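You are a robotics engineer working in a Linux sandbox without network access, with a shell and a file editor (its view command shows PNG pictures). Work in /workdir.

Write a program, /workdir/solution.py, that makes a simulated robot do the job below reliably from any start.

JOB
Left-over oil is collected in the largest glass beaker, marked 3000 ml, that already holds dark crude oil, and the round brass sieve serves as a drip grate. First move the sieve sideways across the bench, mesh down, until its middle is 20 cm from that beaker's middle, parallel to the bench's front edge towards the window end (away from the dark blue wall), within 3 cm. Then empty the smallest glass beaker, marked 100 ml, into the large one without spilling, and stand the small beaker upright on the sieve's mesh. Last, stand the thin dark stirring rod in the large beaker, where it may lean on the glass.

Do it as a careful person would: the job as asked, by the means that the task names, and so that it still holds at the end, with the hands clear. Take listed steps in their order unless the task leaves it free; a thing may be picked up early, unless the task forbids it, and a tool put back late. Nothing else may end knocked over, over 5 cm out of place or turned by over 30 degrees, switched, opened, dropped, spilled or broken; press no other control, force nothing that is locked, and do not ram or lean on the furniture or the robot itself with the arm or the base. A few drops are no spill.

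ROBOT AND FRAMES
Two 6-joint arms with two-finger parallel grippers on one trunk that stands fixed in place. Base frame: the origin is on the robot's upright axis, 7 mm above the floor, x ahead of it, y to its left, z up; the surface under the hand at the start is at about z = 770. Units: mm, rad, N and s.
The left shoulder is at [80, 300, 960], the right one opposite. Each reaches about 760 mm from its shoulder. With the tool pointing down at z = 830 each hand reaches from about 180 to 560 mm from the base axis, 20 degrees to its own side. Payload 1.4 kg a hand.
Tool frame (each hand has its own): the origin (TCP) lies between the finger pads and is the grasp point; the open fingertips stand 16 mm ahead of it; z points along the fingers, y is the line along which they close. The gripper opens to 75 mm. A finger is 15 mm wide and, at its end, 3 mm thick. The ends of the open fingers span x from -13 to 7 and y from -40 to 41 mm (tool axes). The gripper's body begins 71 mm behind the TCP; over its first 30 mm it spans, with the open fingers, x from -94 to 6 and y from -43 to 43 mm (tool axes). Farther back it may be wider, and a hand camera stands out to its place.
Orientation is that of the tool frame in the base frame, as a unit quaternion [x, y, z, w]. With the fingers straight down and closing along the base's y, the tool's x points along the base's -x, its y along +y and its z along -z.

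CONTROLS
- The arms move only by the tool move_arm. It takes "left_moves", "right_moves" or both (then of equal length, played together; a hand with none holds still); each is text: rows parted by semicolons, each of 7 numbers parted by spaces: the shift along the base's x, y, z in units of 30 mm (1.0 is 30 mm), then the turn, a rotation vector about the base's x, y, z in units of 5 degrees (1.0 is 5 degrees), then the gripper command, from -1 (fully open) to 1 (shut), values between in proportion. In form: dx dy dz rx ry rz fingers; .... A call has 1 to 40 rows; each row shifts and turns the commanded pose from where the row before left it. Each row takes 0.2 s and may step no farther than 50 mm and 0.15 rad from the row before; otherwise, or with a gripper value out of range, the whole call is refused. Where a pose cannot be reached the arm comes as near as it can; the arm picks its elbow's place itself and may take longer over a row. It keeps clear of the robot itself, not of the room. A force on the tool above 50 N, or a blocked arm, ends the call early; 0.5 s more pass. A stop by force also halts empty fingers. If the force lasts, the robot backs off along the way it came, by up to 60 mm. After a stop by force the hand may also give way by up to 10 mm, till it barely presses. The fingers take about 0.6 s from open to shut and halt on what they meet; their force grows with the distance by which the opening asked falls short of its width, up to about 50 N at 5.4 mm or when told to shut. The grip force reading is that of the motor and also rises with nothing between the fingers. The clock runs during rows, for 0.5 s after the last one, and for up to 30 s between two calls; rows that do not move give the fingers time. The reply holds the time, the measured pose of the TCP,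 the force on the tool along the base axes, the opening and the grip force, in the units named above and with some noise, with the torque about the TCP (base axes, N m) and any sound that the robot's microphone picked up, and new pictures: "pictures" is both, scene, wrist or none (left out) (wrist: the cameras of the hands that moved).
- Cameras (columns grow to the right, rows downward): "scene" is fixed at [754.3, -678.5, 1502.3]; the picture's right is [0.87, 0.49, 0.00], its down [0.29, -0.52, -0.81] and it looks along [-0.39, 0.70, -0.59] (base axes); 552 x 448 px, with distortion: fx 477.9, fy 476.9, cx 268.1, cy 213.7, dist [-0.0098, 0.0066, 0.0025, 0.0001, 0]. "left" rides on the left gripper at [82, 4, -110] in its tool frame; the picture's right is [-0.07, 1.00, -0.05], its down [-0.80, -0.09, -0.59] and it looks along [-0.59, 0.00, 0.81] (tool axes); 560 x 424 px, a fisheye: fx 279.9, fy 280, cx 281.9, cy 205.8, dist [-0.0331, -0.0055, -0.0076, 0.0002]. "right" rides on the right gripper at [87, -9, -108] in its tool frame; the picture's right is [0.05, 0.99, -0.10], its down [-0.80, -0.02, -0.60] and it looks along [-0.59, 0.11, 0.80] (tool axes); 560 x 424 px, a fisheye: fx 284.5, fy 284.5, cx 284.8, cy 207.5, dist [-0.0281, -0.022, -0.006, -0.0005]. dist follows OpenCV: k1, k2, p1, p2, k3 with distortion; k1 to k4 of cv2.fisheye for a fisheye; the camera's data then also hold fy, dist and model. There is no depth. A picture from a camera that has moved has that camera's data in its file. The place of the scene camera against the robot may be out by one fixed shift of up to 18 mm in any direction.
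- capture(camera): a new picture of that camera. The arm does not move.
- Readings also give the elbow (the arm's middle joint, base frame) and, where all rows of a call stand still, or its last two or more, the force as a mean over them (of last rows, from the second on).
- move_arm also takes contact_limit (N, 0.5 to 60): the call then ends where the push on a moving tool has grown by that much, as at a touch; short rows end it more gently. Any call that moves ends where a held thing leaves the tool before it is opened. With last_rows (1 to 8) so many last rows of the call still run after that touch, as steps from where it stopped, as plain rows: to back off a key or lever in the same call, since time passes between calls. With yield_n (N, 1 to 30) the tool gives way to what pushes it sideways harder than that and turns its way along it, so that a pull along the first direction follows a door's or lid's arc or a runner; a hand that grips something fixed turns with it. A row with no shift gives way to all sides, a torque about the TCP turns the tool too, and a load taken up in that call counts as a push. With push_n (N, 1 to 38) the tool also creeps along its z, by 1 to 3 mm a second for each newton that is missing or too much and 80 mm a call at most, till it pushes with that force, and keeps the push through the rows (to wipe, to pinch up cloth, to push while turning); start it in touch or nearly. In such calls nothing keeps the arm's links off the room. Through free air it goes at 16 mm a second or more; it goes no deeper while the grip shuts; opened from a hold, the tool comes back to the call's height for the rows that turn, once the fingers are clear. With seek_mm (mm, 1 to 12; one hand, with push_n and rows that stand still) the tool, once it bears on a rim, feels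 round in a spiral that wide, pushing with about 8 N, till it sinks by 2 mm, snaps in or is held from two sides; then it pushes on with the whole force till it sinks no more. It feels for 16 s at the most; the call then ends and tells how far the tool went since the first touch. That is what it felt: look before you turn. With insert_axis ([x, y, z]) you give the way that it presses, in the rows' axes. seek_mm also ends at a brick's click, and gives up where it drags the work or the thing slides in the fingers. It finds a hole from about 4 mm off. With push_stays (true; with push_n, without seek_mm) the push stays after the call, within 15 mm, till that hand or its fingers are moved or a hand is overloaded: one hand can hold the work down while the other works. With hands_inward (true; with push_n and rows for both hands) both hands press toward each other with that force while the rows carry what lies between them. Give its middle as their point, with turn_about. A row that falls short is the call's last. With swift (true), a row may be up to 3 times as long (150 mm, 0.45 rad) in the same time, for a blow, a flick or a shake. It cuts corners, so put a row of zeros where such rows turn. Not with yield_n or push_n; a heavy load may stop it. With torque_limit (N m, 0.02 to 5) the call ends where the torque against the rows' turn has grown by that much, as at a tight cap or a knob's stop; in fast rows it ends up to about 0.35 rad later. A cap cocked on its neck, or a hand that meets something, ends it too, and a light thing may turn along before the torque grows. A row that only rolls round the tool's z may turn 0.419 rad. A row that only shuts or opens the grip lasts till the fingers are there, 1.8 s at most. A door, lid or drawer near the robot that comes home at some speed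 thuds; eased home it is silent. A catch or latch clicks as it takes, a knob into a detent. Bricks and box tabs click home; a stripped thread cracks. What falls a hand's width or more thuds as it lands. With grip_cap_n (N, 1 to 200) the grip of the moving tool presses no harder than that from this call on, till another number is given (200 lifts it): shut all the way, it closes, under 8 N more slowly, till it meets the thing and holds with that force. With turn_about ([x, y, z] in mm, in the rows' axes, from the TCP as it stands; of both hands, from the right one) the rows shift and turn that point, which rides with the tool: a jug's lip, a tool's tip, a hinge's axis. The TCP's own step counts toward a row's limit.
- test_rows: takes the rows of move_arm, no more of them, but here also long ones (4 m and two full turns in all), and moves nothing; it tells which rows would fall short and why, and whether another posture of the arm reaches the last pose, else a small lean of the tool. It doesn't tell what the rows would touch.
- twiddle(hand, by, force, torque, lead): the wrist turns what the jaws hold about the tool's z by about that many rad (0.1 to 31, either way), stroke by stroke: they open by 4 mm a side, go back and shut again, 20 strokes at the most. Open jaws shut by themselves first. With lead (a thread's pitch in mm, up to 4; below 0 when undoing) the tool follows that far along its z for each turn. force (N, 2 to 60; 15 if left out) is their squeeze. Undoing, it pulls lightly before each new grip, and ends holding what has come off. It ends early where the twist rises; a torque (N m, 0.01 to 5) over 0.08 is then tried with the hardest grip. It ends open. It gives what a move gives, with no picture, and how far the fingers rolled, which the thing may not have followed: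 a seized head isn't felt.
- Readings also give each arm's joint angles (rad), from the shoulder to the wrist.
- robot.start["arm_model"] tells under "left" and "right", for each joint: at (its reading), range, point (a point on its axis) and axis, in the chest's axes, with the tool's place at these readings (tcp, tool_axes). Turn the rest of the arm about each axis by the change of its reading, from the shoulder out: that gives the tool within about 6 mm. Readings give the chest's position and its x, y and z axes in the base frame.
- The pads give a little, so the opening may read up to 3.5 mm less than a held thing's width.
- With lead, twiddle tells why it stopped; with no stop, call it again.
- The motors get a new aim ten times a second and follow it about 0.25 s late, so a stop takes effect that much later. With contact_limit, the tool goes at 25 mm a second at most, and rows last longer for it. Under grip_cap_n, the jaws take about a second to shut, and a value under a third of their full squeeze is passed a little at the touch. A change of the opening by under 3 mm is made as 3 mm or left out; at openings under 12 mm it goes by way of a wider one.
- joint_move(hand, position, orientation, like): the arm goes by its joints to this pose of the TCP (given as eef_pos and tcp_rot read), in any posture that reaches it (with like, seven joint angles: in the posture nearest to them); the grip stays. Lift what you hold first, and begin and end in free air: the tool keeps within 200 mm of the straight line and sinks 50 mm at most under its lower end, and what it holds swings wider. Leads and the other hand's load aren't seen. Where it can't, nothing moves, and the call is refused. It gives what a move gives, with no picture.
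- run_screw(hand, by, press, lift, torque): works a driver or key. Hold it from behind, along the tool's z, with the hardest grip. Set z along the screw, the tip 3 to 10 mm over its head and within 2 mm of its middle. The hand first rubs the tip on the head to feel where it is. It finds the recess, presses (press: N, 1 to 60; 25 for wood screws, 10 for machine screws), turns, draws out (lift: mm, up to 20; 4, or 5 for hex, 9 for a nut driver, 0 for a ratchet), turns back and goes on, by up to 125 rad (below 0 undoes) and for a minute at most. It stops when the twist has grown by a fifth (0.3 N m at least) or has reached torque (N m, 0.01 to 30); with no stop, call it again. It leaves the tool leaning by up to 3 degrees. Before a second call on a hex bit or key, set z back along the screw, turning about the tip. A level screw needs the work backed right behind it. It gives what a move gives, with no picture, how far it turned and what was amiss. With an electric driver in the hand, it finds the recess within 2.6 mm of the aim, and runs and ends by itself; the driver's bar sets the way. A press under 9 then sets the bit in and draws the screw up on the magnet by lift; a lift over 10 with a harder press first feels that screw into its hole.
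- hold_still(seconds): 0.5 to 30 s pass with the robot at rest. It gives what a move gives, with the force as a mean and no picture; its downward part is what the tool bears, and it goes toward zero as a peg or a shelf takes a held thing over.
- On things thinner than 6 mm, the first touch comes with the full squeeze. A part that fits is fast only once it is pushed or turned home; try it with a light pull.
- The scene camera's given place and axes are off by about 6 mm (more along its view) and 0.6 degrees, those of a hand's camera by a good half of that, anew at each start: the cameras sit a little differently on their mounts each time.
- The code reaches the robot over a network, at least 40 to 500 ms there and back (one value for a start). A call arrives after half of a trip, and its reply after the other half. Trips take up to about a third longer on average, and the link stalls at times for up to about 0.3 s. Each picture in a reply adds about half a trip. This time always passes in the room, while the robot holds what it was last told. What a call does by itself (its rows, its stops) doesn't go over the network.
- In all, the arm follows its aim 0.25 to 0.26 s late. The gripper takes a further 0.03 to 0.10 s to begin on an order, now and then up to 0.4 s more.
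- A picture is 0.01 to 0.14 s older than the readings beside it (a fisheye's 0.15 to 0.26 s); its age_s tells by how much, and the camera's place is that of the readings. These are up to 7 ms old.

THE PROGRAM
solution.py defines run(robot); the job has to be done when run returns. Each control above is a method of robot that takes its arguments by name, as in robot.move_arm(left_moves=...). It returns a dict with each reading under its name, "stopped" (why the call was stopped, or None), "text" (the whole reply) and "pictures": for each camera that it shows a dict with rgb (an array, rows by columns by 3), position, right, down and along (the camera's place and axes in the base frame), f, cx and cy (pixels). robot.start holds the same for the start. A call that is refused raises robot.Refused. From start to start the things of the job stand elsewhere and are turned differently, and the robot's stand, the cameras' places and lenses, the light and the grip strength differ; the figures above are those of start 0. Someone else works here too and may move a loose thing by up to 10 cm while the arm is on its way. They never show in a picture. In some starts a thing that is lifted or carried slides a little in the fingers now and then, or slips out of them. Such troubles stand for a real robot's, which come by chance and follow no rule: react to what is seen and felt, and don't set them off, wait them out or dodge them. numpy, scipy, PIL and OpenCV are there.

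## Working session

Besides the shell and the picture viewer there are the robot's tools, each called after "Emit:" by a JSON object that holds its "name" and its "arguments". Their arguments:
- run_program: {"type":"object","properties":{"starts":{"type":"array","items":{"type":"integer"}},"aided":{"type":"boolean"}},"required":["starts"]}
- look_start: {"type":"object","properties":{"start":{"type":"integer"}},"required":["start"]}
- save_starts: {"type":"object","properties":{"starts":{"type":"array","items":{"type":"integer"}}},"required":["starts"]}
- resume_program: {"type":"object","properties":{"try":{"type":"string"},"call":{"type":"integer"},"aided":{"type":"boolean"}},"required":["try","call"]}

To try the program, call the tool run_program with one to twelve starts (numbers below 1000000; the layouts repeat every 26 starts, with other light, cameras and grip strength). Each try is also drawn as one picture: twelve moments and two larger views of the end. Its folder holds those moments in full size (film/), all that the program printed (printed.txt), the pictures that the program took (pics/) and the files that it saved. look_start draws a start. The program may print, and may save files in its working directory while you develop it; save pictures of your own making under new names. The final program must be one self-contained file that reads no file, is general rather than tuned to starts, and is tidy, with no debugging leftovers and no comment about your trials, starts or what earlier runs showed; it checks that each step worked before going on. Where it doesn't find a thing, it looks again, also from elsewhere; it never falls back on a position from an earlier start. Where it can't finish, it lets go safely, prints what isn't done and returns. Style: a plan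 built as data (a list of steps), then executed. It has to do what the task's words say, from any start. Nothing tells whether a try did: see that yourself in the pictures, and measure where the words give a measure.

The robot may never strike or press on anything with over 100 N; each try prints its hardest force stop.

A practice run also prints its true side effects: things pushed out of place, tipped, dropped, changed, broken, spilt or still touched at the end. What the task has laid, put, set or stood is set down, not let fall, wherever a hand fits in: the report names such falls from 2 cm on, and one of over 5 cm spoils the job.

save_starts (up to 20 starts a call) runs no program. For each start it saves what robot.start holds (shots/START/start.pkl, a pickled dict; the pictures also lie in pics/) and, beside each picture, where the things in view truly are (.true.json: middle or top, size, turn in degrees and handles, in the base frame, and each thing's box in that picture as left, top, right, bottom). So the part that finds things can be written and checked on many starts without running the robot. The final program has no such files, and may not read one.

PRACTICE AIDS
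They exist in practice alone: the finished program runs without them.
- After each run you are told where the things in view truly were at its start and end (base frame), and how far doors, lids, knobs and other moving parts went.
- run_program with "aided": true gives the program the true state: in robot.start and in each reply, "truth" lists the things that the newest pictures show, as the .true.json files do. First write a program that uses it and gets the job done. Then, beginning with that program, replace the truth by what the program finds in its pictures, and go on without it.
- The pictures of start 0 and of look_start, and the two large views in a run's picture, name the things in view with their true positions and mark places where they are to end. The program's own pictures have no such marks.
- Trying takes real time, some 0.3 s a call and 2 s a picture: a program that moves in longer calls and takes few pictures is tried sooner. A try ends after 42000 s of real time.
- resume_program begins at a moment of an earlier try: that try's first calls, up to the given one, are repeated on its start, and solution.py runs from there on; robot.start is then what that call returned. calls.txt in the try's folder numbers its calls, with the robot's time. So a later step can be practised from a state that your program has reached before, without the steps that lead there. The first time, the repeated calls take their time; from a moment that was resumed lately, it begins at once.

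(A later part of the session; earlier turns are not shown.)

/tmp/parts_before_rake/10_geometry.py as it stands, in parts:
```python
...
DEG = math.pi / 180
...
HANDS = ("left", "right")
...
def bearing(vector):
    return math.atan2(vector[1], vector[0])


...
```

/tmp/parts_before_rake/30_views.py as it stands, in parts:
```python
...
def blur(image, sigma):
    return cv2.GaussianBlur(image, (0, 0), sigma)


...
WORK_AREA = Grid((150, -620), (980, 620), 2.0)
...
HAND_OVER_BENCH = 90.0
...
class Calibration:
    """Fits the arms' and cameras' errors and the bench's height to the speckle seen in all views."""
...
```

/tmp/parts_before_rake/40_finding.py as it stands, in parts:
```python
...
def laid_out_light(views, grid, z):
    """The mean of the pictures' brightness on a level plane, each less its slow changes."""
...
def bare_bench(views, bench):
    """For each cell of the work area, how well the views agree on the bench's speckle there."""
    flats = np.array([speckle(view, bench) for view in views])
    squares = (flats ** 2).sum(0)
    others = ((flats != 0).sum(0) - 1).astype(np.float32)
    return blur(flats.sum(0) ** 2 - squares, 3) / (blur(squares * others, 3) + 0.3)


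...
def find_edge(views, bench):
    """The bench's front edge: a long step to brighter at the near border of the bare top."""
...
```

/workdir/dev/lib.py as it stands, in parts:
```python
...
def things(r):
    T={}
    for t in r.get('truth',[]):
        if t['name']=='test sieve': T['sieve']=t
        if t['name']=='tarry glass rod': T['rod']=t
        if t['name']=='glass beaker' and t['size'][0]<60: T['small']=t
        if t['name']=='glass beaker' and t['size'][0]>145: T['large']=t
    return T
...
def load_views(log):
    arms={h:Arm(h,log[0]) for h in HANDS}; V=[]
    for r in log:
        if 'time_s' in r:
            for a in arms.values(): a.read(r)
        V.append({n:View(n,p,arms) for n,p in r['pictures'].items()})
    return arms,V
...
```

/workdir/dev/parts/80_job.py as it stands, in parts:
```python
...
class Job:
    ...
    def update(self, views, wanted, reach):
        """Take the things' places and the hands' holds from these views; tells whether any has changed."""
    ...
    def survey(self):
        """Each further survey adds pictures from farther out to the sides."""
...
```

```bash
cd /workdir && cat dev/parts/60_planning.py dev/parts/70_body.py
```

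```text
# ---------------------------------------------------------------------------- planning grasps

SIEVE_DISTANCE = 200.0
OPENINGS = {"sieve": 34.0, "small": FULL_OPEN, "rod": 28.0}
LIFTS = {"sieve": 16.0, "small": 30.0, "rod": 30.0}
ROD_RELEASE, PINCH_DEPTH, RAKE_HEIGHT = 20.0, 13.0, 17.0
POUR_TILTS, POUR_SPARE = (0, 20, 40, 55, 68, 80, 92, 106), 12.0
LEAST_DEPTH = 9.0  # of the grasp below the small beaker's rim

# pose: the thing's axes; back: the shift to where the approach begins; grounded: tips on the bench.
Grasp = namedtuple("Grasp", "cost arm load pose back grounded")
Taking = namedtuple("Taking", "arm way grasp lift")
Placing = namedtuple("Placing", "arm way opening back")
Stroke = namedtuple("Stroke", "arm way")


def cylinder(radius, height):
    circle = radius * ring(int(radius))
    return np.vstack([circle + z * UP for z in np.linspace(0, height, int(height / 12) + 1)])


def sieve_grasps(room, arm):
    """Pinches of the sieve's wall, to the left or right of its middle."""
    top, radius = room.things["sieve"]
    height, ahead = top[2] - room.bench, bearing(top - arm.hub)
    shape = cylinder(radius, height)
    styles = ((60, 15), (50, 15), (42, 15), (38, 14), (35, 12), (33, 9))
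    for side, (pitch, depth), skew in itertools.product((1, -1), styles, range(-45, 46, 15)):
        hold = Pose(np.array([0, side * radius, height - depth]), attitude(0, pitch * DEG))
        pose = Pose(at_height(top, room.bench), about_z(ahead + skew * DEG))
        cost = abs(pitch - 55) + abs(skew - 15 * side) / 3 + (20 if arm.name == "right" else 0) - 5 * side
        yield Grasp(cost, arm, Load("sieve", hold, shape), pose, 55 * UP - 25 * pose.R[:, 0], False)


def beaker_grasps(room, arm):
    """Grasps around the small beaker from above and behind, near the fingertips, clear of its lip."""
    top, radius = room.things["small"]
    height, ahead = top[2] - room.bench, bearing(top - arm.hub)
    shape = cylinder(radius, height)
    styles = ((36, 29, 1), (35, 27, 5), (31, 23, 6), (28, 20, 7), (25, 16, 8), (45, 27, 5), (22, 14, 8))
    for (rank, (pitch, depth, short)), skew in itertools.product(enumerate(styles), range(-48, 49, 12)):
        axes = attitude(0, pitch * DEG)
        hold = Pose((height - depth) * UP - short * axes[:, 2], axes)
        pose = Pose(at_height(top, room.bench), about_z(ahead + skew * DEG))
        yield Grasp(10 * rank + abs(skew), arm, Load("small", hold, shape), pose, 45 * UP - 60 * pose.R[:, 0], False)


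def level_rod(foot, along, dive):
    """The axes of a level rod that the fingers come at from its side, diving by so many degrees."""
    inward = math.cos(dive * DEG) * np.cross(UP, along) - math.sin(dive * DEG) * UP
    return Pose(foot, np.array([inward, np.cross(along, inward), along]).T)


def rod_grasps(room, arm):
    """Full grasps of an end that juts out over the edge; fingertip pinches all along the rod."""
    rod = room.things["rod"]
    shape = polyline([(0, 0, 0), (0, 0, rod.length)], 5)
    for foot, head in (rod[::-1], rod):
        styles = [(40 + abs(pitch - 15), 90, pitch, 11, PINCH_DEPTH) for pitch in (15, 8, 0)]
        styles += [(200 * share - pitch, 90, pitch, share * rod.length, PINCH_DEPTH)
                   for share in (0.5, 0.7, 0.9) for pitch in (0, -10, -20, -30)]
        if room.edge.offset - head @ room.edge.inward > 15:
            styles += [(abs(dive - 90) / 5 + abs(pitch - 22) + 2 * (14 - inset), dive, pitch, inset, 5)
                       for dive in range(30, 151, 15) for pitch in (22, 12) for inset in (14, 9)]
        for cost, dive, pitch, inset, depth in styles:
            axes, pose = attitude(0, pitch * DEG), level_rod(foot, unit(head - foot), dive)
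            hold = Pose((rod.length - inset) * UP - depth * axes[:, 2], axes)
            yield Grasp(cost, arm, Load("rod", hold, shape), pose, -50 * pose.R[:, 0], depth == PINCH_DEPTH)


GRASPS = {"sieve": sieve_grasps, "small": beaker_grasps, "rod": rod_grasps}


def plan_taking(room, name, uses, hopeless=None):
    """The best grasp of a thing, by either hand, from which all of these uses can be planned."""
    hopeless = set() if hopeless is None else hopeless
    grasps = [grasp for arm in room.arms.values() for grasp in GRASPS[name](room, arm)]
    for grasp in sorted(grasps, key=lambda grasp: grasp.cost + apart(grasp.pose.p, grasp.arm.hub) / 20):
        arm, load, rise = grasp.arm, grasp.load, LIFTS[name] * UP
        kind = (arm, tuple(load.hold.p.round(1)))
        if kind in hopeless:
            continue
        tool = grasp.pose @ load.hold
        approach = room.trace(arm, [tool.shifted(grasp.back), tool], OPENINGS[name], None, grasp.grounded)
        lift = approach and room.trace(arm, [grasp.pose, grasp.pose.shifted(rise)], OPENINGS[name], load, True)
        if lift and all(use(room, arm, load, grasp.pose.shifted(rise)) for use in uses):
            return Taking(arm, approach, grasp, lift)
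        if lift and name != "sieve":
            hopeless.add(kind)
    return None


# ---------------------------------------------------------------------------- planning what follows

def plan_use(room, arm, uses):
    """The plan of the first of these uses that is possible with the load as it is held now."""
    start = arm.true_links(arm.goal).tool @ arm.load.hold.inverse()
    return first(use(room, arm, arm.load, start) for use in uses)


def placing(room, arm, load, poses, opening, back):
    """A way that takes the load through these poses and lets the opened hand back out, or None."""
    way = room.trace(arm, poses, opening, load, True)
    tool = poses[-1] @ load.hold
    leaving = way and room.foresee(**{load.name: None}).trace(arm, [tool, tool.shifted(back)], opening, None, True)
    return leaving and Placing(arm, way, opening, back)


def plan_return(room, arm, grasp):
    """Setting the load down where it was taken."""
    name = arm.load.name
    poses = [grasp.pose.shifted(LIFTS[name] * UP), grasp.pose]
    return first(placing(room, arm, load, poses, OPENINGS[name], grasp.back) for load in (arm.load, grasp.load))


def sieve_goal(room):
    return at_height(room.things["large"].top, room.bench) + SIEVE_DISTANCE * np.cross(UP, room.edge.inward)


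def plan_sieve_move(room, arm, load, start):
    """Low over the bench on an arc around the large beaker."""
    centre, goal = at_height(room.things["large"].top, start.p[2]), sieve_goal(room)
    ahead = bearing(goal - arm.hub)

    def plan(short, twist):
        end = goal - short * level(ahead)
        sweep = math.remainder(bearing(end - centre) - bearing(start.p - centre), 2 * math.pi)
        shares = np.linspace(0, 1, 9)
        radii = apart(start.p, centre) * (1 - shares) + apart(end, centre) * shares
        places = centre + radii[:, None] * level(bearing(start.p - centre) + sweep * shares)
        headings = bearing(start.R[:, 0]) + (ahead - bearing(start.p - arm.hub) + twist * DEG) * shares
        poses = [Pose(place, about_z(heading)) for place, heading in zip(places, headings)]
        return placing(room, arm, load, poses + [Pose(end, poses[-1].R)], OPENINGS["sieve"],
                       55 * UP - 45 * level(headings[-1]))

    return first(itertools.starmap(plan, itertools.product((0, 5, 10), (0, -15, 15, -30, 30))))


def plan_pour(room, arm, load, start):
    """Tilting the small beaker about its lip, which stays low over the large one's mouth.

    The lip lies at a slant to the side of straight ahead. The slant is kept as small as the arm
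    allows, so that the oil runs out in front of the lower finger.
    """
    large, radius, height = room.things["large"], load.shape[0, 0], load.shape[-1, 2]
    ahead = bearing(large.top - arm.hub)
    if height - load.hold.p[2] < LEAST_DEPTH:
        return None

    def plan(most_slant, short, side, yaw):
        middle = large.top - 10 * level(ahead + side * math.pi / 2)

        def tilted(tilt, slant, rise):
            lip = level(side * slant * DEG)
            axes = turn(tilt * DEG * np.cross(UP, lip))
            axes = about_z(ahead + side * yaw * DEG - bearing(axes @ load.hold.R[:, 2])) @ axes
            spot = middle - short * max(1, 2 - tilt / 45) * level(ahead) + rise * UP
            pose = Pose(spot - axes @ (radius * lip + height * UP), axes)
            leeway = [pose.shifted(5 * level(ahead)), pose.shifted(-POUR_SPARE * UP)]
            return room.trace(arm, leeway, 2 * radius, load) and pose

        def lowest(tilt):
            limit = np.interp(tilt, (55, 92, 106), (most_slant, 57, 72))
            slants = np.arange(45, limit, 5) if tilt > 45 else (limit, 90)
            rises = range(20, 70 if tilt > 50 else 100, 6) if tilt else [height + 30]
            return first(tilted(tilt, slant, rise) for slant in slants for rise in rises)

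        poses = list(itertools.takewhile(bool, map(lowest, POUR_TILTS[::-1])))[::-1]
        way = len(poses) == len(POUR_TILTS) and room.trace(arm, poses, 2 * radius, load)
        return way and Stroke(arm, way)

    styles = [(57, 8), (57, 18), (57, 28)]
    if load.hold.p[0] < -3:
        styles += [(67, 28), (72, 36), (79, 40)]
    return first(plan(*style, side, yaw) for style in styles for yaw in (20, 0, 40, 60) for side in (1, -1))


def standing(room, arm, load, spot):
    """Standing the small beaker upright on a spot."""
    def plan(skew):
        pose = Pose(spot, about_z(bearing(spot - arm.hub) + skew * DEG))
        return placing(room, arm, load, [pose.shifted(65 * UP - 12 * pose.R[:, 0]), pose], FULL_OPEN,
                       55 * UP - 60 * pose.R[:, 0])

    return first(map(plan, (0, -12, 12, -24, 24, -36, 36)))


def plan_on_mesh(room, arm, load, start):
    middle = at_height(room.things["sieve"].top, room.bench + MESH_HEIGHT)
    return first(standing(room, arm, load, middle - short * level(bearing(middle - arm.hub))) for short in (0, 12, 24))


def plan_between_hands(room, arm, load, start):
    """Standing the small beaker on the bench where both hands reach it well."""
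    inward, offset = room.edge
    spots = [at_height((offset + depth) * inward + aside * np.cross(UP, inward), room.bench)
             for depth in (75, 105, 135) for aside in range(-500, 501, 25)]
    spots = [spot for spot in spots
             if all(thing.gaps(spot[None])[0] > 85 for name, thing in room.things.items() if name != "small")]
    spots.sort(key=lambda spot: max(abs(apart(spot, other.hub) - 450) for other in room.arms.values()))
    return first(standing(room, arm, load, spot) for spot in spots[:15])


def plan_raking(room, arm, load, start):
    """Drawing the small beaker into reach with the level rod, so low behind it that it cannot tip."""
    (top, radius), length = room.things["small"], load.shape[-1, 2]
    ahead, cleared = bearing(top - arm.hub), room.foresee(small=None)
    if load.hold.p[2] > 0.2 * length:
        return None

    def plan(stroke, slant, swing, side, dive):
        slants = np.linspace(slant, slant + swing, 5) * DEG
        outwards, pulls = level(ahead + side * slants), level(ahead + side * (slants + math.pi / 2))
        track = top + stroke / 4 * (np.cumsum(pulls, 0) - pulls)
        feet = track - (radius + ROD_RADIUS) * pulls - (length - 35) * outwards
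        poses = [level_rod(at_height(foot, room.bench + RAKE_HEIGHT), outward, dive)
                 for foot, outward in zip(feet, outwards)]
        coming = [poses[0].shifted(rise * UP - 14 * pulls[0]) for rise in (75, 0)]
        leaving = [poses[-1].shifted(rise * UP - 20 * pulls[-1]) for rise in (0, 75)]
        way = (room.trace(arm, coming, 2 * ROD_RADIUS, load)
               and cleared.trace(arm, coming + poses + leaving, 2 * ROD_RADIUS, load))
        later = room.foresee(small=Round(track[-1] - 12 * pulls[-1], radius))
        return way and plan_taking(later, "small", []) and Stroke(arm, way)

    styles = itertools.product((50, 65, 80, 95, 110), range(70, 29, -5), (30, 20, 10), (1, -1), range(30, 151, 10))
    return first(itertools.starmap(plan, styles))


def plan_rod_in_beaker(room, arm, load, start):
    """Lowering the rod onto the large beaker's floor so that it tips only a little to meet the glass."""
    (top, radius), length = room.things["large"], load.shape[-1, 2]
    floor, inner = at_height(top, room.bench + FLOOR_HEIGHT), radius - 2 * ROD_RADIUS
    if load.hold.p[2] < 0.8 * length:
        return None
    stances = []
    for beyond, aside, toward, lean in itertools.product(
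            range(-24, 41, 8), (0, 14, -14, 28, -28), np.arange(0, 360, 30) * DEG, np.array([8, 13, 18, 23]) * DEG):
        foot = np.array([beyond, aside, 0]) - length * math.sin(lean) * level(toward)
        if norm(foot) < inner - 15:
            passed = foot @ level(toward)
            resting = math.asin((math.sqrt(passed ** 2 + inner ** 2 - foot @ foot) - passed) / length)
            fall = length / 2 * (math.cos(lean) - math.cos(resting))
            stances += [(fall + 15 * abs(resting - 22 * DEG) + abs(skew) / 10, skew, foot, toward, lean)
                        for skew in (0, 20, -20)]

    def plan(skew, foot, toward, lean):
        facing = about_z(bearing(top - arm.hub) + skew * DEG)
        final = Pose(floor + facing @ foot, facing @ turn(lean * level(toward + math.pi / 2)))
        entries = (Pose(at_height((final.p + floor) / 2, top[2] + 30), facing @ about_y(-slant * DEG))
                   for slant in (10, 25))
        return first(placing(room, arm, load, [entry, final], ROD_RELEASE, 45 * UP - 25 * facing[:, 0])
                     for entry in entries)

    return first(plan(*stance[1:]) for stance in sorted(stances, key=lambda stance: stance[0]))


def plan_rod_laid_anew(room, arm, load, start):
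    """Laying the rod down again where one of its ends can be taken for standing it in the beaker."""
    (inward, offset), length = room.edge, load.shape[-1, 2]
    aside, here = np.cross(UP, inward), start.carry([0, 0, length / 2])
    if load.hold.p[2] > 0.8 * length:
        return None
    options, hopeless = [], {4.0: set(), 0.0: set()}
    for shift, twist in itertools.product(range(-60, 241, 30), range(-120, 121, 20)):
        axes = about_z(twist * DEG) @ start.R
        square = abs(axes[:, 2] @ inward)
        depths = [(60, 25 + square * length / 2)] + [(0, square * (length / 2 - 42))] * int(square > 0.7)
        for cost, depth in depths:
            middle = at_height((offset + depth) * inward + (here @ aside + shift) * aside, room.bench + ROD_RADIUS)
            options.append((cost + abs(shift) / 4 + abs(twist) / 2, Pose(middle - length / 2 * axes[:, 2], axes)))

    def plan(doubt, pose):
        later = room.foresee(doubt, rod=Rod(*pose.carry(load.shape[[0, -1]])))
        laying = placing(room, arm, load, [pose.shifted(30 * UP), pose], OPENINGS["rod"], 50 * UP)
        return laying and plan_taking(later, "rod", [plan_rod_in_beaker], hopeless[doubt]) and laying

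    options.sort(key=lambda option: option[0])
    return first(plan(doubt, pose) for doubt in hopeless for _, pose in options)


# ---------------------------------------------------------------------------- moving

BRISK, CAREFUL, SLOW, GENTLE = 26.0, 14.0, 7.0, 4.0  # mm a row
TURN_LEVER = 230.0  # mm that a turn of 1 rad counts for
MOST_ROWS = 40
GRIP_FORCE = 40.0


def paced(arm, way, pace, least_rows=0):
    """One posture a row along the way, in runs that fit a call and begin and end gently."""
    way = polyline(way, 0.05)
    tools = [arm.links(q).tool for q in way]
    strides = [max(norm(b.p - a.p), TURN_LEVER * norm(turn_of(b.R @ a.R.T))) for a, b in zip(tools, tools[1:])]
    strides = np.maximum(strides, TURN_LEVER * abs(np.diff(way, axis=0)).max(1))
    effort = np.r_[0, np.cumsum(strides / pace + 1e-9)]
    runs = int(effort[-1] / (MOST_ROWS - 4)) + 1
    count = max(least_rows, math.ceil(effort[-1] / runs) + 3)
    speeds = np.minimum(4, np.minimum(np.arange(count) + 1, count - np.arange(count)))
    shares = (np.arange(runs)[:, None] + np.cumsum(speeds) / speeds.sum()) / runs
    return np.stack([np.interp(shares * effort[-1], effort, joint) for joint in way.T], -1)


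class Body:
    """The robot: it moves its arms along ways of postures, and takes pictures."""

    def __init__(self, robot):
        self.robot = robot
        self.arms = {name: Arm(name, robot.start) for name in HANDS}

    def _read(self, reply):
        for arm in self.arms.values():
            arm.read(reply)

    def wait(self, seconds):
        self._read(self.robot.hold_still(seconds=seconds))

    def pictures(self, *cameras):
        self.wait(0.5)
        return [View(name, self.robot.capture(camera=name)["pictures"][name], self.arms) for name in cameras]

    def play(self, postures):
        """One call, in which each of the given arms goes through its postures."""
        before = {arm: (arm.aim, arm.goal, arm.lead.copy()) for arm in postures}
        moves = {arm.name + "_moves": ";".join(arm.row_to(q) for q in run) for arm, run in postures.items()}
        try:
            reply = self.robot.move_arm(grip_cap_n=GRIP_FORCE, **moves)
        except self.robot.Refused as refusal:
            for arm in postures:
                arm.aim, arm.goal, arm.lead = before[arm]
            raise Trouble("a move was refused: %s" % refusal) from None
        self._read(reply)
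        for arm in postures:
            if reply["stopped"] or arm.name + " hand out of reach" in reply["text"]:
                arm.aim = arm.reading
                arm.relax()
        if reply["stopped"]:
            raise Trouble("a move was stopped: %s" % reply["stopped"])
        for arm in self.arms.values():
            if arm.load and not arm.grips(arm.load):
                raise Trouble("the %s hand has lost its hold" % arm.name)

    def follow(self, arm, way, pace):
        for run in paced(arm, [arm.goal, *way], pace):
            self.play({arm: run})
            if arm.load:
                arm.droop += np.clip(0.6 * (arm.goal - arm.q), -DEG, DEG)

    def together(self, goals):
        """Move the arms at once, each straight to its posture."""
        ways = {arm: [arm.goal, goal] for arm, goal in goals.items()}
        rows = max(paced(arm, way, BRISK).shape[1] for arm, way in ways.items())
        for runs in zip(*(paced(arm, way, BRISK, rows) for arm, way in ways.items())):
            self.play(dict(zip(ways, runs)))

    def settle(self, arm, within=2.0):
        """Lead the command by what the soft joints still lack."""
        for _ in range(3):
            if norm(arm.links(arm.goal).tool.p - arm.reading.p) < within:
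                return
            arm.lead += np.clip(0.7 * (arm.goal - arm.q), -DEG, DEG)
            self.play({arm: [arm.goal]})

    def sink(self, arm, depth):
        lower = arm.joints_for(arm.true_links(arm.goal).tool.shifted(-depth * UP))
        if lower is None:
            raise Trouble("the %s hand reaches no lower" % arm.name)
        self.play({arm: [lower]})

    def touch_down(self, arm):
        """Sink in small steps till the hand no longer follows; only bare fingertips stay pressed on."""
        heights, steps = [arm.reading.p[2]], 3 if arm.load else 4
        while len(heights) <= steps or heights[-1 - steps] - heights[-1] > 2.8:
            if len(heights) > 15:
                raise Trouble("the %s hand feels nothing under it" % arm.name)
            self.sink(arm, 3)
            heights.append(arm.reading.p[2])
        arm.relax()
        self.sink(arm, 0 if arm.load else 2.5)

    def set_fingers(self, arm, opening):
        arm.aimed_opening = opening
        self.play({arm: [arm.goal] * 3})
```

```bash
cd /workdir && cat dev/parts/80_job.py dev/wrap.py dev/hooks.py
```

```text
# ---------------------------------------------------------------------------- the job

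LOOKOUTS = ((10, 0, 85, 83, 0, 0), (5, -12, 82, 78, -25, 55), (25, 22, 50, 83, 0, 0),
            (38, -25, 97, 78, 10, -55))
TITLES = {"sieve": "the sieve", "large": "the large beaker", "small": "the small beaker", "rod": "the rod"}
STOPOVERS = {"small": [plan_between_hands], "rod": [plan_rod_laid_anew], "sieve": []}
NEARBY, FAR_AND_WIDE = 140.0, 350.0
ATTEMPTS = 4


class Job:
    """What the robot knows and has done, with the steps of the job and their checks."""

    def __init__(self, robot):
        self.body = Body(robot)
        self.arms = self.body.arms
        self.calibration = Calibration(self.arms)
        self.album = [View(name, picture, self.arms) for name, picture in robot.start["pictures"].items()]
        self.room = None
        self.attempts = Counter()
        self.grasps = {}
        self.unseen = set()  # things whose place no picture has confirmed
        self.poured = False

    # ------------------------------------------------------------------------ looking

    def pictures(self, *cameras):
        views = self.body.pictures(*cameras)
        for view in views:
            self.calibration.add(view)
        return views

    def find(self, name, views, edge, known=None, reach=0):
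        """A thing on the bench, or None if the views don't show it well."""
        bench = self.calibration.bench
        if name == "rod":
            grid = Grid.around(known.middle, known.length / 2 + reach, 2.0) if known else WORK_AREA
            thing, score = find_rod(views, bench, edge, grid, known)
        else:
            step = 2.0 if name == "small" else 3.0
            grid = Grid.around(known.top, known.radius + reach, step) if known else Grid(*SEARCHED, step)
            thing, score = find_round(name, views, bench, grid, known)
        return thing if score >= LEAST_SCORE else None

    def find_again(self, name, views, reach):
        things, standing = self.room.things, None
        if name == "rod" and name in self.grasps and apart(things[name].middle, things["large"].top) < 120:
            standing = find_standing_rod(views, self.album, self.room.bench, things["large"],
                                         things[name].length)
        return standing or self.find(name, views, self.room.edge, things[name], reach)

    def update(self, views, wanted, reach):
        """Take the things' places and the hands' holds from these views; tells whether any has changed."""
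        changed = False
        for name, old in self.room.things.items():
            arm = self.holder(name)
            if arm:
                hold = find_hold(views, arm)
                changed |= hold is not arm.load.hold
                arm.load = arm.load._replace(hold=hold)
            elif not (name == "rod" and self.rod_is_in_beaker()):
                new = self.find_again(name, views, reach if name == wanted else NEARBY)
                shift = norm(new.middle - old.middle) if new else 0
                if new and (name in self.unseen or shift > (30 if name == "rod" else 10)):
                    self.room.things[name] = new
                    self.unseen.discard(name)
                    changed |= shift > 8
        if "rod" not in self.unseen and not self.rod_is_in_beaker():
            self.album += views
        self.room.widen_zone()
        return changed

    def look(self, wanted=None):
        """Look at everything, and from elsewhere till the wanted thing shows; tells of any change."""
        self.unseen |= {wanted} - {None}
        views = self.pictures("scene", *HANDS)
        changed = self.update(views, wanted, NEARBY)
        if wanted in self.unseen:
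            for posture, arm in itertools.product(LOOKOUTS, self.arms.values()):
                if wanted in self.unseen and not arm.load:
                    with contextlib.suppress(Trouble):
                        self.travel(arm, arm.posture(posture))
                        views = views[1:] + self.pictures(arm.name)
                        changed |= self.update(views, wanted, FAR_AND_WIDE)
            self.park()
        if wanted in self.unseen:
            raise Trouble("%s is not to be seen as it should be" % TITLES[wanted])
        return changed

    # ------------------------------------------------------------------------ handling

    def holder(self, name):
        return first(arm for arm in self.arms.values() if arm.load and arm.load.name == name)

    def travel(self, arm, goal):
        if norm(goal - arm.goal) > 0.002:
            way = self.room.route(arm, arm.goal, goal, max(arm.opening, arm.aimed_opening), arm.load)
            if not way:
                raise Trouble("the %s arm finds no free way" % arm.name)
            self.body.follow(arm, way, CAREFUL if arm.load else BRISK)

    def park(self, but=None):
        for arm in self.arms.values():
            if arm is not but and not arm.load:
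                arm.aimed_opening = 0
                self.travel(arm, arm.posture(REST))

    def back_off(self, arm, shift):
        way = map(arm.joints_for, through(arm.tool, arm.tool.shifted(shift))[1:])
        self.body.follow(arm, [arm.goal] + [q for q in way if q is not None], SLOW)

    def line_up(self, make_plan, wanted):
        """Go to where a planned way begins and look; plan anew for as long as things change."""
        plan, changed = None, True
        for _ in range(6):
            plan = make_plan(self.room.foresee()) or not changed and plan
            if not plan:
                return None
            self.park(but=plan.arm)
            if not plan.arm.load:
                plan.arm.aimed_opening = OPENINGS[wanted]
            self.travel(plan.arm, plan.way[0])
            if not changed:
                return plan
            changed = self.look(wanted)
        raise Trouble("the things don't stay in their places")

    def take(self, name, wishes):
        """Grasp and lift a thing so that the first possible of these lists of uses can follow."""
        if name in self.unseen:
            self.look(name)
        plan = self.line_up(lambda room: first(plan_taking(room, name, uses) for uses in wishes), name)
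        if not plan:
            raise Trouble("no hand can get hold of " + TITLES[name])
        arm, way, grasp, lift = plan
        self.body.follow(arm, way[:-1] if grasp.grounded else way, SLOW)
        self.body.settle(arm)
        if grasp.grounded:
            self.body.touch_down(arm)
        self.unseen.add(name)
        self.body.set_fingers(arm, 0)
        if not arm.grips(grasp.load):
            raise Trouble("the fingers have missed " + TITLES[name])
        arm.load, self.grasps[name] = grasp.load, grasp
        self.body.follow(arm, lift[1:], SLOW)
        return arm

    def put(self, plan):
        """Follow a planned way, set the load down by touch, let go, and see where it stands."""
        arm, name = plan.arm, plan.arm.load.name
        self.body.follow(arm, plan.way[:-1], SLOW)
        self.body.settle(arm, 4.0)
        self.body.touch_down(arm)
        self.room.receive(arm)
        self.body.set_fingers(arm, plan.opening)
        self.back_off(arm, plan.back)
        self.park()
        self.look(name)

    def put_aside(self, arm, *uses):
        """Set the load down on the bench as the first possible use says, or else where it was taken."""
        grasp = self.grasps[arm.load.name]
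        plan = self.line_up(lambda room: plan_use(room, arm, uses) or plan_return(room, arm, grasp), None)
        if not plan:
            raise Trouble("there is no place to set down " + TITLES[arm.load.name])
        self.put(plan)

    def bring(self, name, use, target, *later):
        """Hold a thing where its use at the target begins, by way of a new grasp if need be."""
        self.empty_hands(but=name)
        wishes = [[use, *later]] * bool(later) + [[use]] + [[stopover] for stopover in STOPOVERS[name]]
        for _ in range(3):
            arm = self.holder(name) or self.take(name, wishes)
            plan = self.line_up(lambda room: plan_use(room, arm, [use]), target)
            if plan:
                return plan
            self.put_aside(arm, *STOPOVERS[name])
        raise Trouble(TITLES[name] + " cannot be brought to where it belongs")

    def empty_hands(self, but=None):
        for arm in self.arms.values():
            if arm.load and arm.load.name != but:
                self.put_aside(arm)

    def recover(self):
        """After trouble: take away the hands that hold nothing, and see where things are now."""
        for arm in self.arms.values():
            if arm.load and not arm.grips(arm.load):
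                self.room.receive(arm)
            if not arm.load and arm.tool.p[2] < self.room.bench + 260:
                at_beaker = apart(arm.tool.p, self.room.things["small"].top) < 45
                self.body.set_fingers(arm, FULL_OPEN if at_beaker else max(arm.opening, ROD_RELEASE))
                self.back_off(arm, 40 * UP - 45 * arm.tool.R[:, 2])
        self.park()
        self.look()

    # ------------------------------------------------------------------------ steps and checks

    def survey(self):
        """Each further survey adds pictures from farther out to the sides."""
        arms, swing = self.arms.values(), 10 * (sum(self.attempts.values()) - 1)
        self.body.together({arm: arm.goal + np.array([0, -10, -20, 18, 0, 0]) * DEG for arm in arms})
        for posture in [*(np.array(LOOKOUTS) - [swing, 0, 0, 0, 0, 0]), REST]:
            self.body.together({arm: arm.posture(posture) for arm in arms})
            self.album += self.body.pictures(*HANDS)
        self.album += self.body.pictures("scene")
        if not self.calibration.survey(self.album):
            raise Trouble("the two hands' pictures don't match")
        edge = find_edge(self.album, self.calibration.bench)
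        things = {name: self.find(name, self.album, edge) for name in TITLES}
        for name, thing in things.items():
            if not thing:
                raise Trouble(TITLES[name] + " is not to be seen")
        self.room = Room(self.arms, self.calibration.bench, edge, things)

    def knows_bench(self):
        return self.room is not None

    def move_sieve(self):
        self.put(self.bring("sieve", plan_sieve_move, "large"))

    def sieve_is_placed(self):
        miss = apart(self.room.things["sieve"].top, sieve_goal(self.room))
        return "sieve" not in self.unseen and miss < (26 if self.poured else 20)

    def rake_beaker(self):
        arm, way = self.bring("rod", plan_raking, "small")
        self.unseen.add("small")
        for piece in np.array_split(way, 6):
            self.body.follow(arm, piece, GENTLE)
        self.look("small")
        self.put_aside(arm)

    def beaker_is_in_reach(self):
        return self.poured or self.holder("small") or plan_taking(self.room.foresee(), "small", [])

    def pour(self):
        arm, way = self.bring("small", plan_pour, "large", plan_on_mesh)
        try:
            for piece in np.array_split(way, 6):
                self.body.follow(arm, piece, SLOW)
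            self.body.wait(4)
        finally:
            if arm.grips(arm.load):
                reached = np.argmin(norm(way - arm.q))
                self.body.follow(arm, way[reached::-1], CAREFUL)
        views = self.pictures(arm.name, "scene")
        arm.load = arm.load._replace(hold=find_hold(views, arm))
        self.poured = not holds_oil(views[0])

    def has_poured(self):
        return self.poured

    def stand_beaker(self):
        self.put(self.bring("small", plan_on_mesh, "sieve"))

    def beaker_is_on_mesh(self):
        return "small" not in self.unseen and self.room.within(self.room.things["small"].top, "sieve")

    def stand_rod(self):
        self.put(self.bring("rod", plan_rod_in_beaker, "large"))

    def rod_is_in_beaker(self):
        rod = self.room.things["rod"]
        return "rod" not in self.unseen and rod.along[2] > 0.3 and self.room.within(rod.middle, "large")

    def carry_out(self, plan):
        """Keep doing the first step whose check does not hold; gives the steps that are left undone."""
        while True:
            undone = list(itertools.dropwhile(lambda step: step.check(self), plan))
            if not undone or self.attempts[undone[0]] == ATTEMPTS:
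                break
            self.attempts[undone[0]] += 1
            self.attempt(undone[0].what, undone[0].do)
        self.attempt("let go", Job.empty_hands)
        return undone

    def attempt(self, what, do):
        try:
            do(self)
        except Trouble as trouble:
            print("Trouble while trying to %s: %s." % (what, trouble))
            if self.knows_bench():
                with contextlib.suppress(Trouble):
                    self.recover()


Step = namedtuple("Step", "what do check")

PLAN = [
    Step("look over the bench", Job.survey, Job.knows_bench),
    Step("move the sieve to 20 cm beside the large beaker", Job.move_sieve, Job.sieve_is_placed),
    Step("get the small beaker within reach", Job.rake_beaker, Job.beaker_is_in_reach),
    Step("empty the small beaker into the large one", Job.pour, Job.has_poured),
    Step("stand the small beaker on the sieve's mesh", Job.stand_beaker, Job.beaker_is_on_mesh),
    Step("stand the rod in the large beaker", Job.stand_rod, Job.rod_is_in_beaker),
]


def run(robot):
    undone = Job(robot).carry_out(PLAN)
    print("Not done: %s." % "; ".join(step.what for step in undone) if undone else "The job is done.")

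# ================= development wrapper (not in the final program)
import time as _t, pickle as _p, traceback as _tb
np.set_printoptions(suppress=True,linewidth=190,precision=1)
_L=open('trace.txt','w'); _S={'job':None,'truth':{},'t':0,'n':0,'looks':[]}
def _note(*a): _L.write(f"{_S['n']}/{_S['t']:.0f} "+' '.join(' '.join(map(str,a)).split())+'\n'); _L.flush()
def _things(r):
    T={}
    for t in r.get('truth') or []:
        if t['name']=='test sieve': T['sieve']=t
        if t['name']=='tarry glass rod': T['rod']=t
        if t['name']=='glass beaker' and t['size'][0]<60: T['small']=t
        if t['name']=='glass beaker' and t['size'][0]>145 and t['centre'][1]<330: T['large']=t
    return T
def _inhand(a,r):
    t=a.load and _things(r).get(a.load.name)
    if not t: return ''
    b=copy.copy(a); b.read(r); return f"T {b.tool.inverse().carry(t['centre']).round()} {t['tilt']}"
class _R:
    def __init__(s,r): s.r=r; s.start=r.start; s.Refused=r.Refused; _S['truth'].update(_things(r.start))
    def __getattr__(s,n):
        def f(**k):
            t0=_t.time(); r=getattr(s.r,n)(**k); _S[n]=_S.get(n,0)+_t.time()-t0; _S['n']+=1; _S['t']=r.get('time_s',_S['t'])
            _S['truth'].update(_things(r))
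            if n=='move_arm':
                hs=[h for h in HANDS if h+'_moves' in k]
                if len(hs)==1:
                    h=hs[0]; a=_S['job'].arms[h]
                    _note('  .',h[0],k[h+'_moves'].count(';')+1,np.array(r[h+'_eef_pos']),'e',r[h+'_eef_pos']-a.links(a.goal).tool.p,'w',r[h+'_grip_width'],'F',np.round(r[h+'_contact_force']).astype(int),_inhand(a,r))
                if r['stopped'] or 'reach' in r['text']: _note('STOP',r['stopped'],[x for x in r if 'reach' in x])
            for x in r:
                if 'sound' in x or 'heard' in x: _note('SOUND',x,r[x])
            return r
        return f
def _hook(o,n,after=None,before=None):
    g=isinstance(o,dict); old=o[n] if g else getattr(o,n)
    def new(*a,**k):
        if before: before(*a,**k)
        r=old(*a,**k)
        if after: after(r,*a,**k)
        return r
    o.__setitem__(n,new) if g else setattr(o,n,new)
exec(open('/workdir/dev/hooks.py').read())
_run=run
def run(robot):
    t=_t.time()
    try: _run(_R(robot))
    except Exception: _note(_tb.format_exc()); print(_tb.format_exc()[-300:])
    _note('END real',round(_t.time()-t),'cpu',round(_t.process_time()),{k:round(_S.get(k,0)) for k in ('move_arm','capture','hold_still')})
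    for L in _S['looks']: L['views']=[dict(name=v.name,rgb=v.rgb.astype(np.uint8),focal=v.focal,middle=v.middle,dist=v.dist,fisheye=v.fisheye,pose=tuple(v.pose),given=tuple(v.given),play=v.play) for v in L['views']]
    _p.dump(_S['looks'],open('looks.pkl','wb'))
_hook(Job,'__init__',before=lambda j,r:_S.__setitem__('job',j))
def _found(r,name):
    t=_S['truth'].get(name); _S.setdefault('f',[]).append(f"{name[:2]} {r[1]:.2f} {(r[0].middle-t['centre'])[:2].round() if t else r[0].middle.round()}".replace('.]',']').replace('. ',' '))
_hook(globals(),'find_round',lambda r,name,*a:_found(r,name))
_hook(globals(),'find_rod',lambda r,*a:_found(r,'rod'))
_hook(globals(),'find_standing_rod',lambda r,*a:_note('STANDING',r and (r.middle.round(),round(math.acos(r.along[2])/DEG))))
_hook(globals(),'holds_oil',lambda r,*a:_note('OIL',r))
_hook(globals(),'find_hold',lambda r,v,a:r is not a.load.hold and _note('HOLD',a.load.name,r.p-a.load.hold.p,turn_of(r.R@a.load.hold.R.T)/DEG))
def _looked(r,j,views,wanted,reach):
    s=' '.join(_S.pop('f',[]))
    for arm in j.arms.values():
        t=arm.load and _S['truth'].get(arm.load.name)
        if t:
            P=arm.tool@arm.load.hold.inverse(); s+=f" INHAND {arm.load.name} {(t['centre']-P.carry([0,0,arm.load.shape[-1,2]/2])).round()} tilt {t['tilt']} vs {math.acos(P.R[2,2])/DEG:.0f}"
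    _note('LOOK' if reach==NEARBY else 'LOOKFAR',wanted,r,s)
_hook(Job,'update',_looked)
_hook(Room,'__init__',lambda r,m,*a:_note('ROOM',' '.join(_S.pop('f',[])),'edge',round(bearing(m.edge.inward)/DEG,1),'over',round(m.edge.offset-m.things['rod'].near@m.edge.inward),'L',round(m.things['rod'].length)))
_hook(Calibration,'survey',lambda r,c,v:_note('calib',r,round(c.bench,1),_S['truth'].get('sieve',{}).get('foot_top_z')))
_hook(Calibration,'add',lambda r,c,v:v.arm and _note('  play',v.name,v.play[:3],(v.play[3:]/DEG).round(2).tolist(),sum(len(t.first_rays) for t in c.ties if t.first is v)))
_hook(Job,'take',lambda a,j,n,*w:_note('TOOK',n,a.name,'pitch',round(math.asin(-a.load.hold.R[2,2])/DEG),'hold',a.load.hold.p,'w',a.opening))
_hook(Body,'touch_down',lambda r,b,a,*x:_note('touch',(a.tool@a.load.hold.inverse() if a.load else a.tool).p-_S['job'].room.bench*UP))
_hook(Job,'recover',before=lambda j:_note('RECOVER'))
def _pics(r,b,*c):
    j=_S['job']
    if j.room is None: return
    _S['looks'].append(dict(n=_S['n'],truth=dict(_S['truth']),bench=j.room.bench,edge=tuple(j.room.edge),things={k:tuple(v) for k,v in j.room.things.items()},
        arms={h:dict(q=a.q,opening=a.opening,lead=a.lead.copy(),aim=tuple(a.aim),goal=a.goal,droop=a.droop.copy(),aimed_opening=a.aimed_opening,errors=a.errors.copy(),home=a.home,camera=a.camera,hub=a.hub,load=a.load and (a.load.name,tuple(a.load.hold),a.load.shape)) for h,a in b.arms.items()},views=list(r)))
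_hook(Body,'pictures',_pics)
```

```bash
cd /workdir && cat dev/lib.py && cat dev/t9.py dev/t10.py && cat dev/x_survey.py && cat dev/t4.py && ls runs | tr '\n' ' '
```

```text
import glob,pickle,sys,time
for f in sorted(glob.glob('/workdir/dev/parts/*.py')): exec(compile(open(f).read(),f,'exec'))
np.set_printoptions(suppress=True,linewidth=190,precision=1)
def things(r):
    T={}
    for t in r.get('truth',[]):
        if t['name']=='test sieve': T['sieve']=t
        if t['name']=='tarry glass rod': T['rod']=t
        if t['name']=='glass beaker' and t['size'][0]<60: T['small']=t
        if t['name']=='glass beaker' and t['size'][0]>145: T['large']=t
    return T
def layout(s):
    import json
    return {'truth':[t for c in ('scene','left','right') for t in json.load(open(f'/workdir/shots/{s%26}/pics/000_{c}.true.json'))['things']]}
def load_views(log):
    arms={h:Arm(h,log[0]) for h in HANDS}; V=[]
    for r in log:
        if 'time_s' in r:
            for a in arms.values(): a.read(r)
        V.append({n:View(n,p,arms) for n,p in r['pictures'].items()})
    return arms,V
def true_room(s):
    st=pickle.load(open(f'/workdir/shots/{s%26}/start.pkl','rb')); arms={h:Arm(h,st) for h in HANDS}
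    for a in arms.values(): a.q=a.goal=a.posture(REST); a.opening=0
    T=things(layout(s)); z=T['sieve']['foot_top_z'][0]; th={}
    for n in ('sieve','large','small'): th[n]=Round(np.array([*T[n]['centre'][:2],T[n]['foot_top_z'][1]],float),T[n]['size'][1]/2)
    k=T['rod']; u=level((k['yaw']+90)*DEG); c=at_height(k['centre'],z+ROD_RADIUS); th['rod']=Rod(c-u*k['size'][2]/2,c+u*k['size'][2]/2)
    return Room(arms,z,Edge(u,th['rod'].near@u+28),th)
def why(room,arm,q,opening,load=None):
    out=[]
    for n,(pts,r) in arm.parts(q,opening,load).items():
        if not len(pts): continue
        g={k:t.gaps(pts) for k,t in room.things.items() if not (load and load.name==k)}
        g['bench']=np.maximum(pts[:,2]-room.bench,room.edge.offset-pts@room.edge.inward); g['plat']=np.maximum(pts[:,2]-PLATFORM_TOP,pts[:,0]-PLATFORM_FRONT)
        b=room._idle_arm(arm); g['arm']=(cdist(pts,b[:,:3])-b[:,3]).min(1)
        out+=[(round(v.min()-r),n,k) for k,v in g.items()]
    return sorted(out)[:2]
import sys; sys.path.insert(0,'/workdir/dev')
from test_job import *
E=pickle.load(open('/tmp/e10.pkl','rb')); room=true_room(10)
for h,a in room.arms.items(): a.errors,a.camera=E[h]
j=Dry(room); j.carry_out(PLAN[:2]); room=room.foresee(); arm=room.arms['right']; kinds={}
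for g in rod_grasps(room,arm):
    tool=g.pose@g.load.hold
    ok=room.trace(arm,[tool.shifted(g.back),tool],28,None,g.grounded)
    k=(round(math.asin(-g.load.hold.R[2,2])/DEG),round(g.load.hold.p[2]),g.grounded); kinds.setdefault(k,[g.load,0])[1]+=bool(ok)
print({k:v[1] for k,v in kinds.items()})
top,radius=room.things['small']; ahead=bearing(top-arm.hub)
for k,(load,n) in kinds.items():
  if k[1]<40 and n:
    for side in (1,-1):
        o=[]
        for slant in (70,60,50,40,30):
            outward, pull = level(ahead + side * np.array([slant, slant + 90]) * DEG); best=(-999,)
            for dive in range(15,166,5):
                P=level_rod(at_height(top, room.bench + RAKE_HEIGHT) + (30-196) * outward - (radius + ROD_RADIUS+14) * pull,outward,dive)
                q=arm.joints_for(P@load.hold)
                if q is not None: best=max(best,(round(room.clearance(arm,q,7,load)),dive,*why(room,arm,q,7,load)[0][1:]))
            o.append(best)
        print(k,side,o)
import sys; sys.path.insert(0,'/workdir/dev')
from test_job import *
E=pickle.load(open('/tmp/e10.pkl','rb')); room=true_room(10)
for h,a in room.arms.items(): a.errors,a.camera=E[h]
j=Dry(room); j.carry_out(PLAN[:2]); room=room.foresee(); arm=room.arms['right']; kinds={}
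for g in rod_grasps(room,arm):
    tool=g.pose@g.load.hold
    ok=room.trace(arm,[tool.shifted(g.back),tool],28,None,g.grounded)
    k=(round(math.asin(-g.load.hold.R[2,2])/DEG),round(g.load.hold.p[2]),g.grounded); kinds.setdefault(k,[g.load,0])[1]+=bool(ok)
top,radius=room.things['small']; ahead=bearing(top-arm.hub); load=kinds[(-30,13,True)][0]; cleared=room.foresee(small=None)
for slant in (45,40,35):
  outward,pull=level(ahead-np.array([slant,slant+90])*DEG)
  T=level_rod(at_height(top,room.bench+RAKE_HEIGHT)-(radius+ROD_RADIUS)*pull-161*outward,outward,50)
  print(slant,bool(room.trace(arm,[T.shifted(-14*pull+75*UP),T.shifted(-14*pull)],7,load)),end=' ')
  for st in (50,70,90):
    later=room.foresee(0,small=Round(top+(st-10)*pull,radius)); a=bool(plan_taking(later,'small',[])); later.widen_zone()
    print(st,bool(cleared.trace(arm,[T,T.shifted(st*pull)],7,load)),a,[bool(plan_taking(later.foresee(d),'small',[])) for d in (0,2,4)],end=' ')
  print()

def run(robot):
    import pickle
    log=[robot.start]
    class R:
        start=robot.start; Refused=robot.Refused
        def __getattr__(s,n):
            def f(**k):
                r=getattr(robot,n)(**k); log.append(r); return r
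            return f
    j=Job(R()); j.attempts[0]=1
    try: j.survey(); print('edge',round(bearing(j.room.edge.inward)/DEG,1),round(j.room.edge.offset-j.room.things['rod'].near@j.room.edge.inward))
    except Trouble as t: print(t)
    pickle.dump([dict(r,pictures=r.get('pictures') or {}) for r in log],open('log.pkl','wb'))
import sys; sys.path.insert(0,'/workdir/dev')
from looks import *
for d in sys.argv[1:]:
    out=[]
    for L in load_looks(d):
        for a in L['arms'].values():
            if a.load and a.load.name=='rod' and len(L['views'])==3:
                h=find_hold(L['views'],a); t=L['truth']['rod']; V=[v for v in L['views']]
                f=lambda h:(round(norm((a.tool@h.inverse()).carry(a.load.shape.mean(0))-t['centre'])),round(float(rod_score(V,*(a.tool@h.inverse()).carry(a.load.shape[[0,-1]]))),2))
                out.append(f"{L['n']}:{f(a.load.hold)}"+('' if h is a.load.hold else f"->{f(h)}"))
    if out: print(d[-2:],' '.join(out).replace(', ',','),end=' | ')
004_start3 005_start0 005_start1 005_start10 005_start7 006_start7 007_start12 007_start17 007_start18 007_start2 007_start24 007_start25 007_start26 007_start27 007_start33 007_start36 007_start4 007_start5 008_start13 008_start20 009_start13 010_start0 010_start1 010_start13 010_start24 010_start7 010_start9 011_start28 011_start29 011_start30 011_start31 011_start32 011_start34 011_start37 011_start38 011_start41 011_start42 011_start49 011_start51 012_start51 013_start41 014_start43 014_start54 014_start55 014_start56 014_start59 014_start60 014_start64 014_start67 014_start75 014_start76 014_start77 014_start78 015_start102 015_start35 015_start39 015_start40 015_start44 015_start45 015_start46 015_start47 015_start48 015_start53 015_start81 015_start90 016_start114 016_start140 017_start111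 017_start128 017_start130 017_start140 017_start166 017_start192 017_start218 017_start244 
```

```bash
cd /workdir && cat > dev/cache_views.py <<'E'
import sys; sys.path.insert(0,'/workdir/dev')
from lib import *
import os
for d in sys.argv[1:]:
    log=pickle.load(open(d+'/log.pkl','rb')); arms,V=load_views(log); V=[v for D in V for v in D.values()]
    c=Calibration(arms); c.first_guess=np.array([min(log[0][h+'_eef_pos'][2] for h in HANDS)-HAND_OVER_BENCH]); c.height=c.first_guess.copy()
    ok=c.survey(V); T={}
    for r in log: T.update(things(r))
    pickle.dump((arms,V,c.bench,T),open('/tmp/views_%s.pkl'%os.path.basename(d),'wb'))
    e=find_edge(V,c.bench); print(d[-12:],ok,len(V),round(c.bench,1),T['sieve']['foot_top_z'][0],round(bearing(e.inward)/DEG,1),round(e.offset),T['rod']['yaw'])
E
export OMP_NUM_THREADS=1 OPENBLAS_NUM_THREADS=1; df -h /tmp | tail -1; ls -d runs/007_* runs/017_* | xargs -P2 -n5 python3 dev/cache_views.py; ls -la /tmp/views_* | head -3
```

```text
/dev/vda        252G  4.5G   77G   6% /
/007_start12 True 11 774.3 773.0 -5.5 298 -95.0
/007_start17 True 11 796.8 796.0 -3.0 284 -93.0
/007_start18 True 11 806.0 804.0 5.5 298 -84.0
s/007_start2 True 11 825.6 824.0 -7.0 299 -97.0
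/007_start24 True 11 787.1 786.0 -5.0 471 -95.0
/007_start25 True 11 784.6 784.0 -4.0 452 -94.0
/007_start26 True 11 770.5 770.0 -6.5 299 -96.0
/007_start27 True 11 829.6 828.0 6.5 329 -84.0
/007_start33 True 11 787.5 786.0 5.5 436 -83.0
/007_start36 True 11 789.5 787.0 38.5 412 -52.0
s/007_start4 True 11 825.4 825.0 -1.5 331 -92.0
s/007_start5 True 11 807.8 806.0 5.0 285 -85.0
017_start111 True 14 787.0 786.0 6.0 438 -83.0
017_start128 True 14 787.1 786.0 -4.5 473 -95.0
017_start130 True 14 770.1 770.0 -6.5 301 -96.0
017_start140 True 14 789.0 787.0 -0.0 161 -52.0
017_start166 True 14 789.2 787.0 -0.0 163 -52.0
017_start192 True 14 788.8 787.0 38.5 412 -52.0
017_start218 True 14 788.5 787.0 38.0 413 -52.0
017_start244 True 14 789.5 787.0 38.0 413 -52.0
-rw-r--r-- 1 agent agent 52447370 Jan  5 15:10 /tmp/views_007_start12.pkl
-rw-r--r-- 1 agent agent 52447370 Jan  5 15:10 /tmp/views_007_start17.pkl
-rw-r--r-- 1 agent agent 52447370 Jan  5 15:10 /tmp/views_007_start18.pkl
```

```bash
cd /workdir && cat > dev/t11.py <<'E'
import sys; sys.path.insert(0,'/workdir/dev')
from lib import *
rows=[]
for d in sys.argv[1:]:
    arms,V,bench,T=pickle.load(open(f'/tmp/views_{d}.pkl','rb'))
    views=[v for v in V if v.arm]
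    b=blur(bare_bench(views,bench),4); bare=(b>0.45).astype(np.float32)
    L=laid_out_light(views,WORK_AREA,bench)
    rows.append(np.hstack([np.clip(b,0,1)*255,bare*255,np.clip(L/1.0+.5,0,1)*255])[::-1,::-1])
cv2.imwrite('/workdir/view/m.png',np.vstack(rows).astype(np.uint8))
E
python3 dev/t11.py 017_start140 017_start192 007_start24
```

```text
(no output)
```

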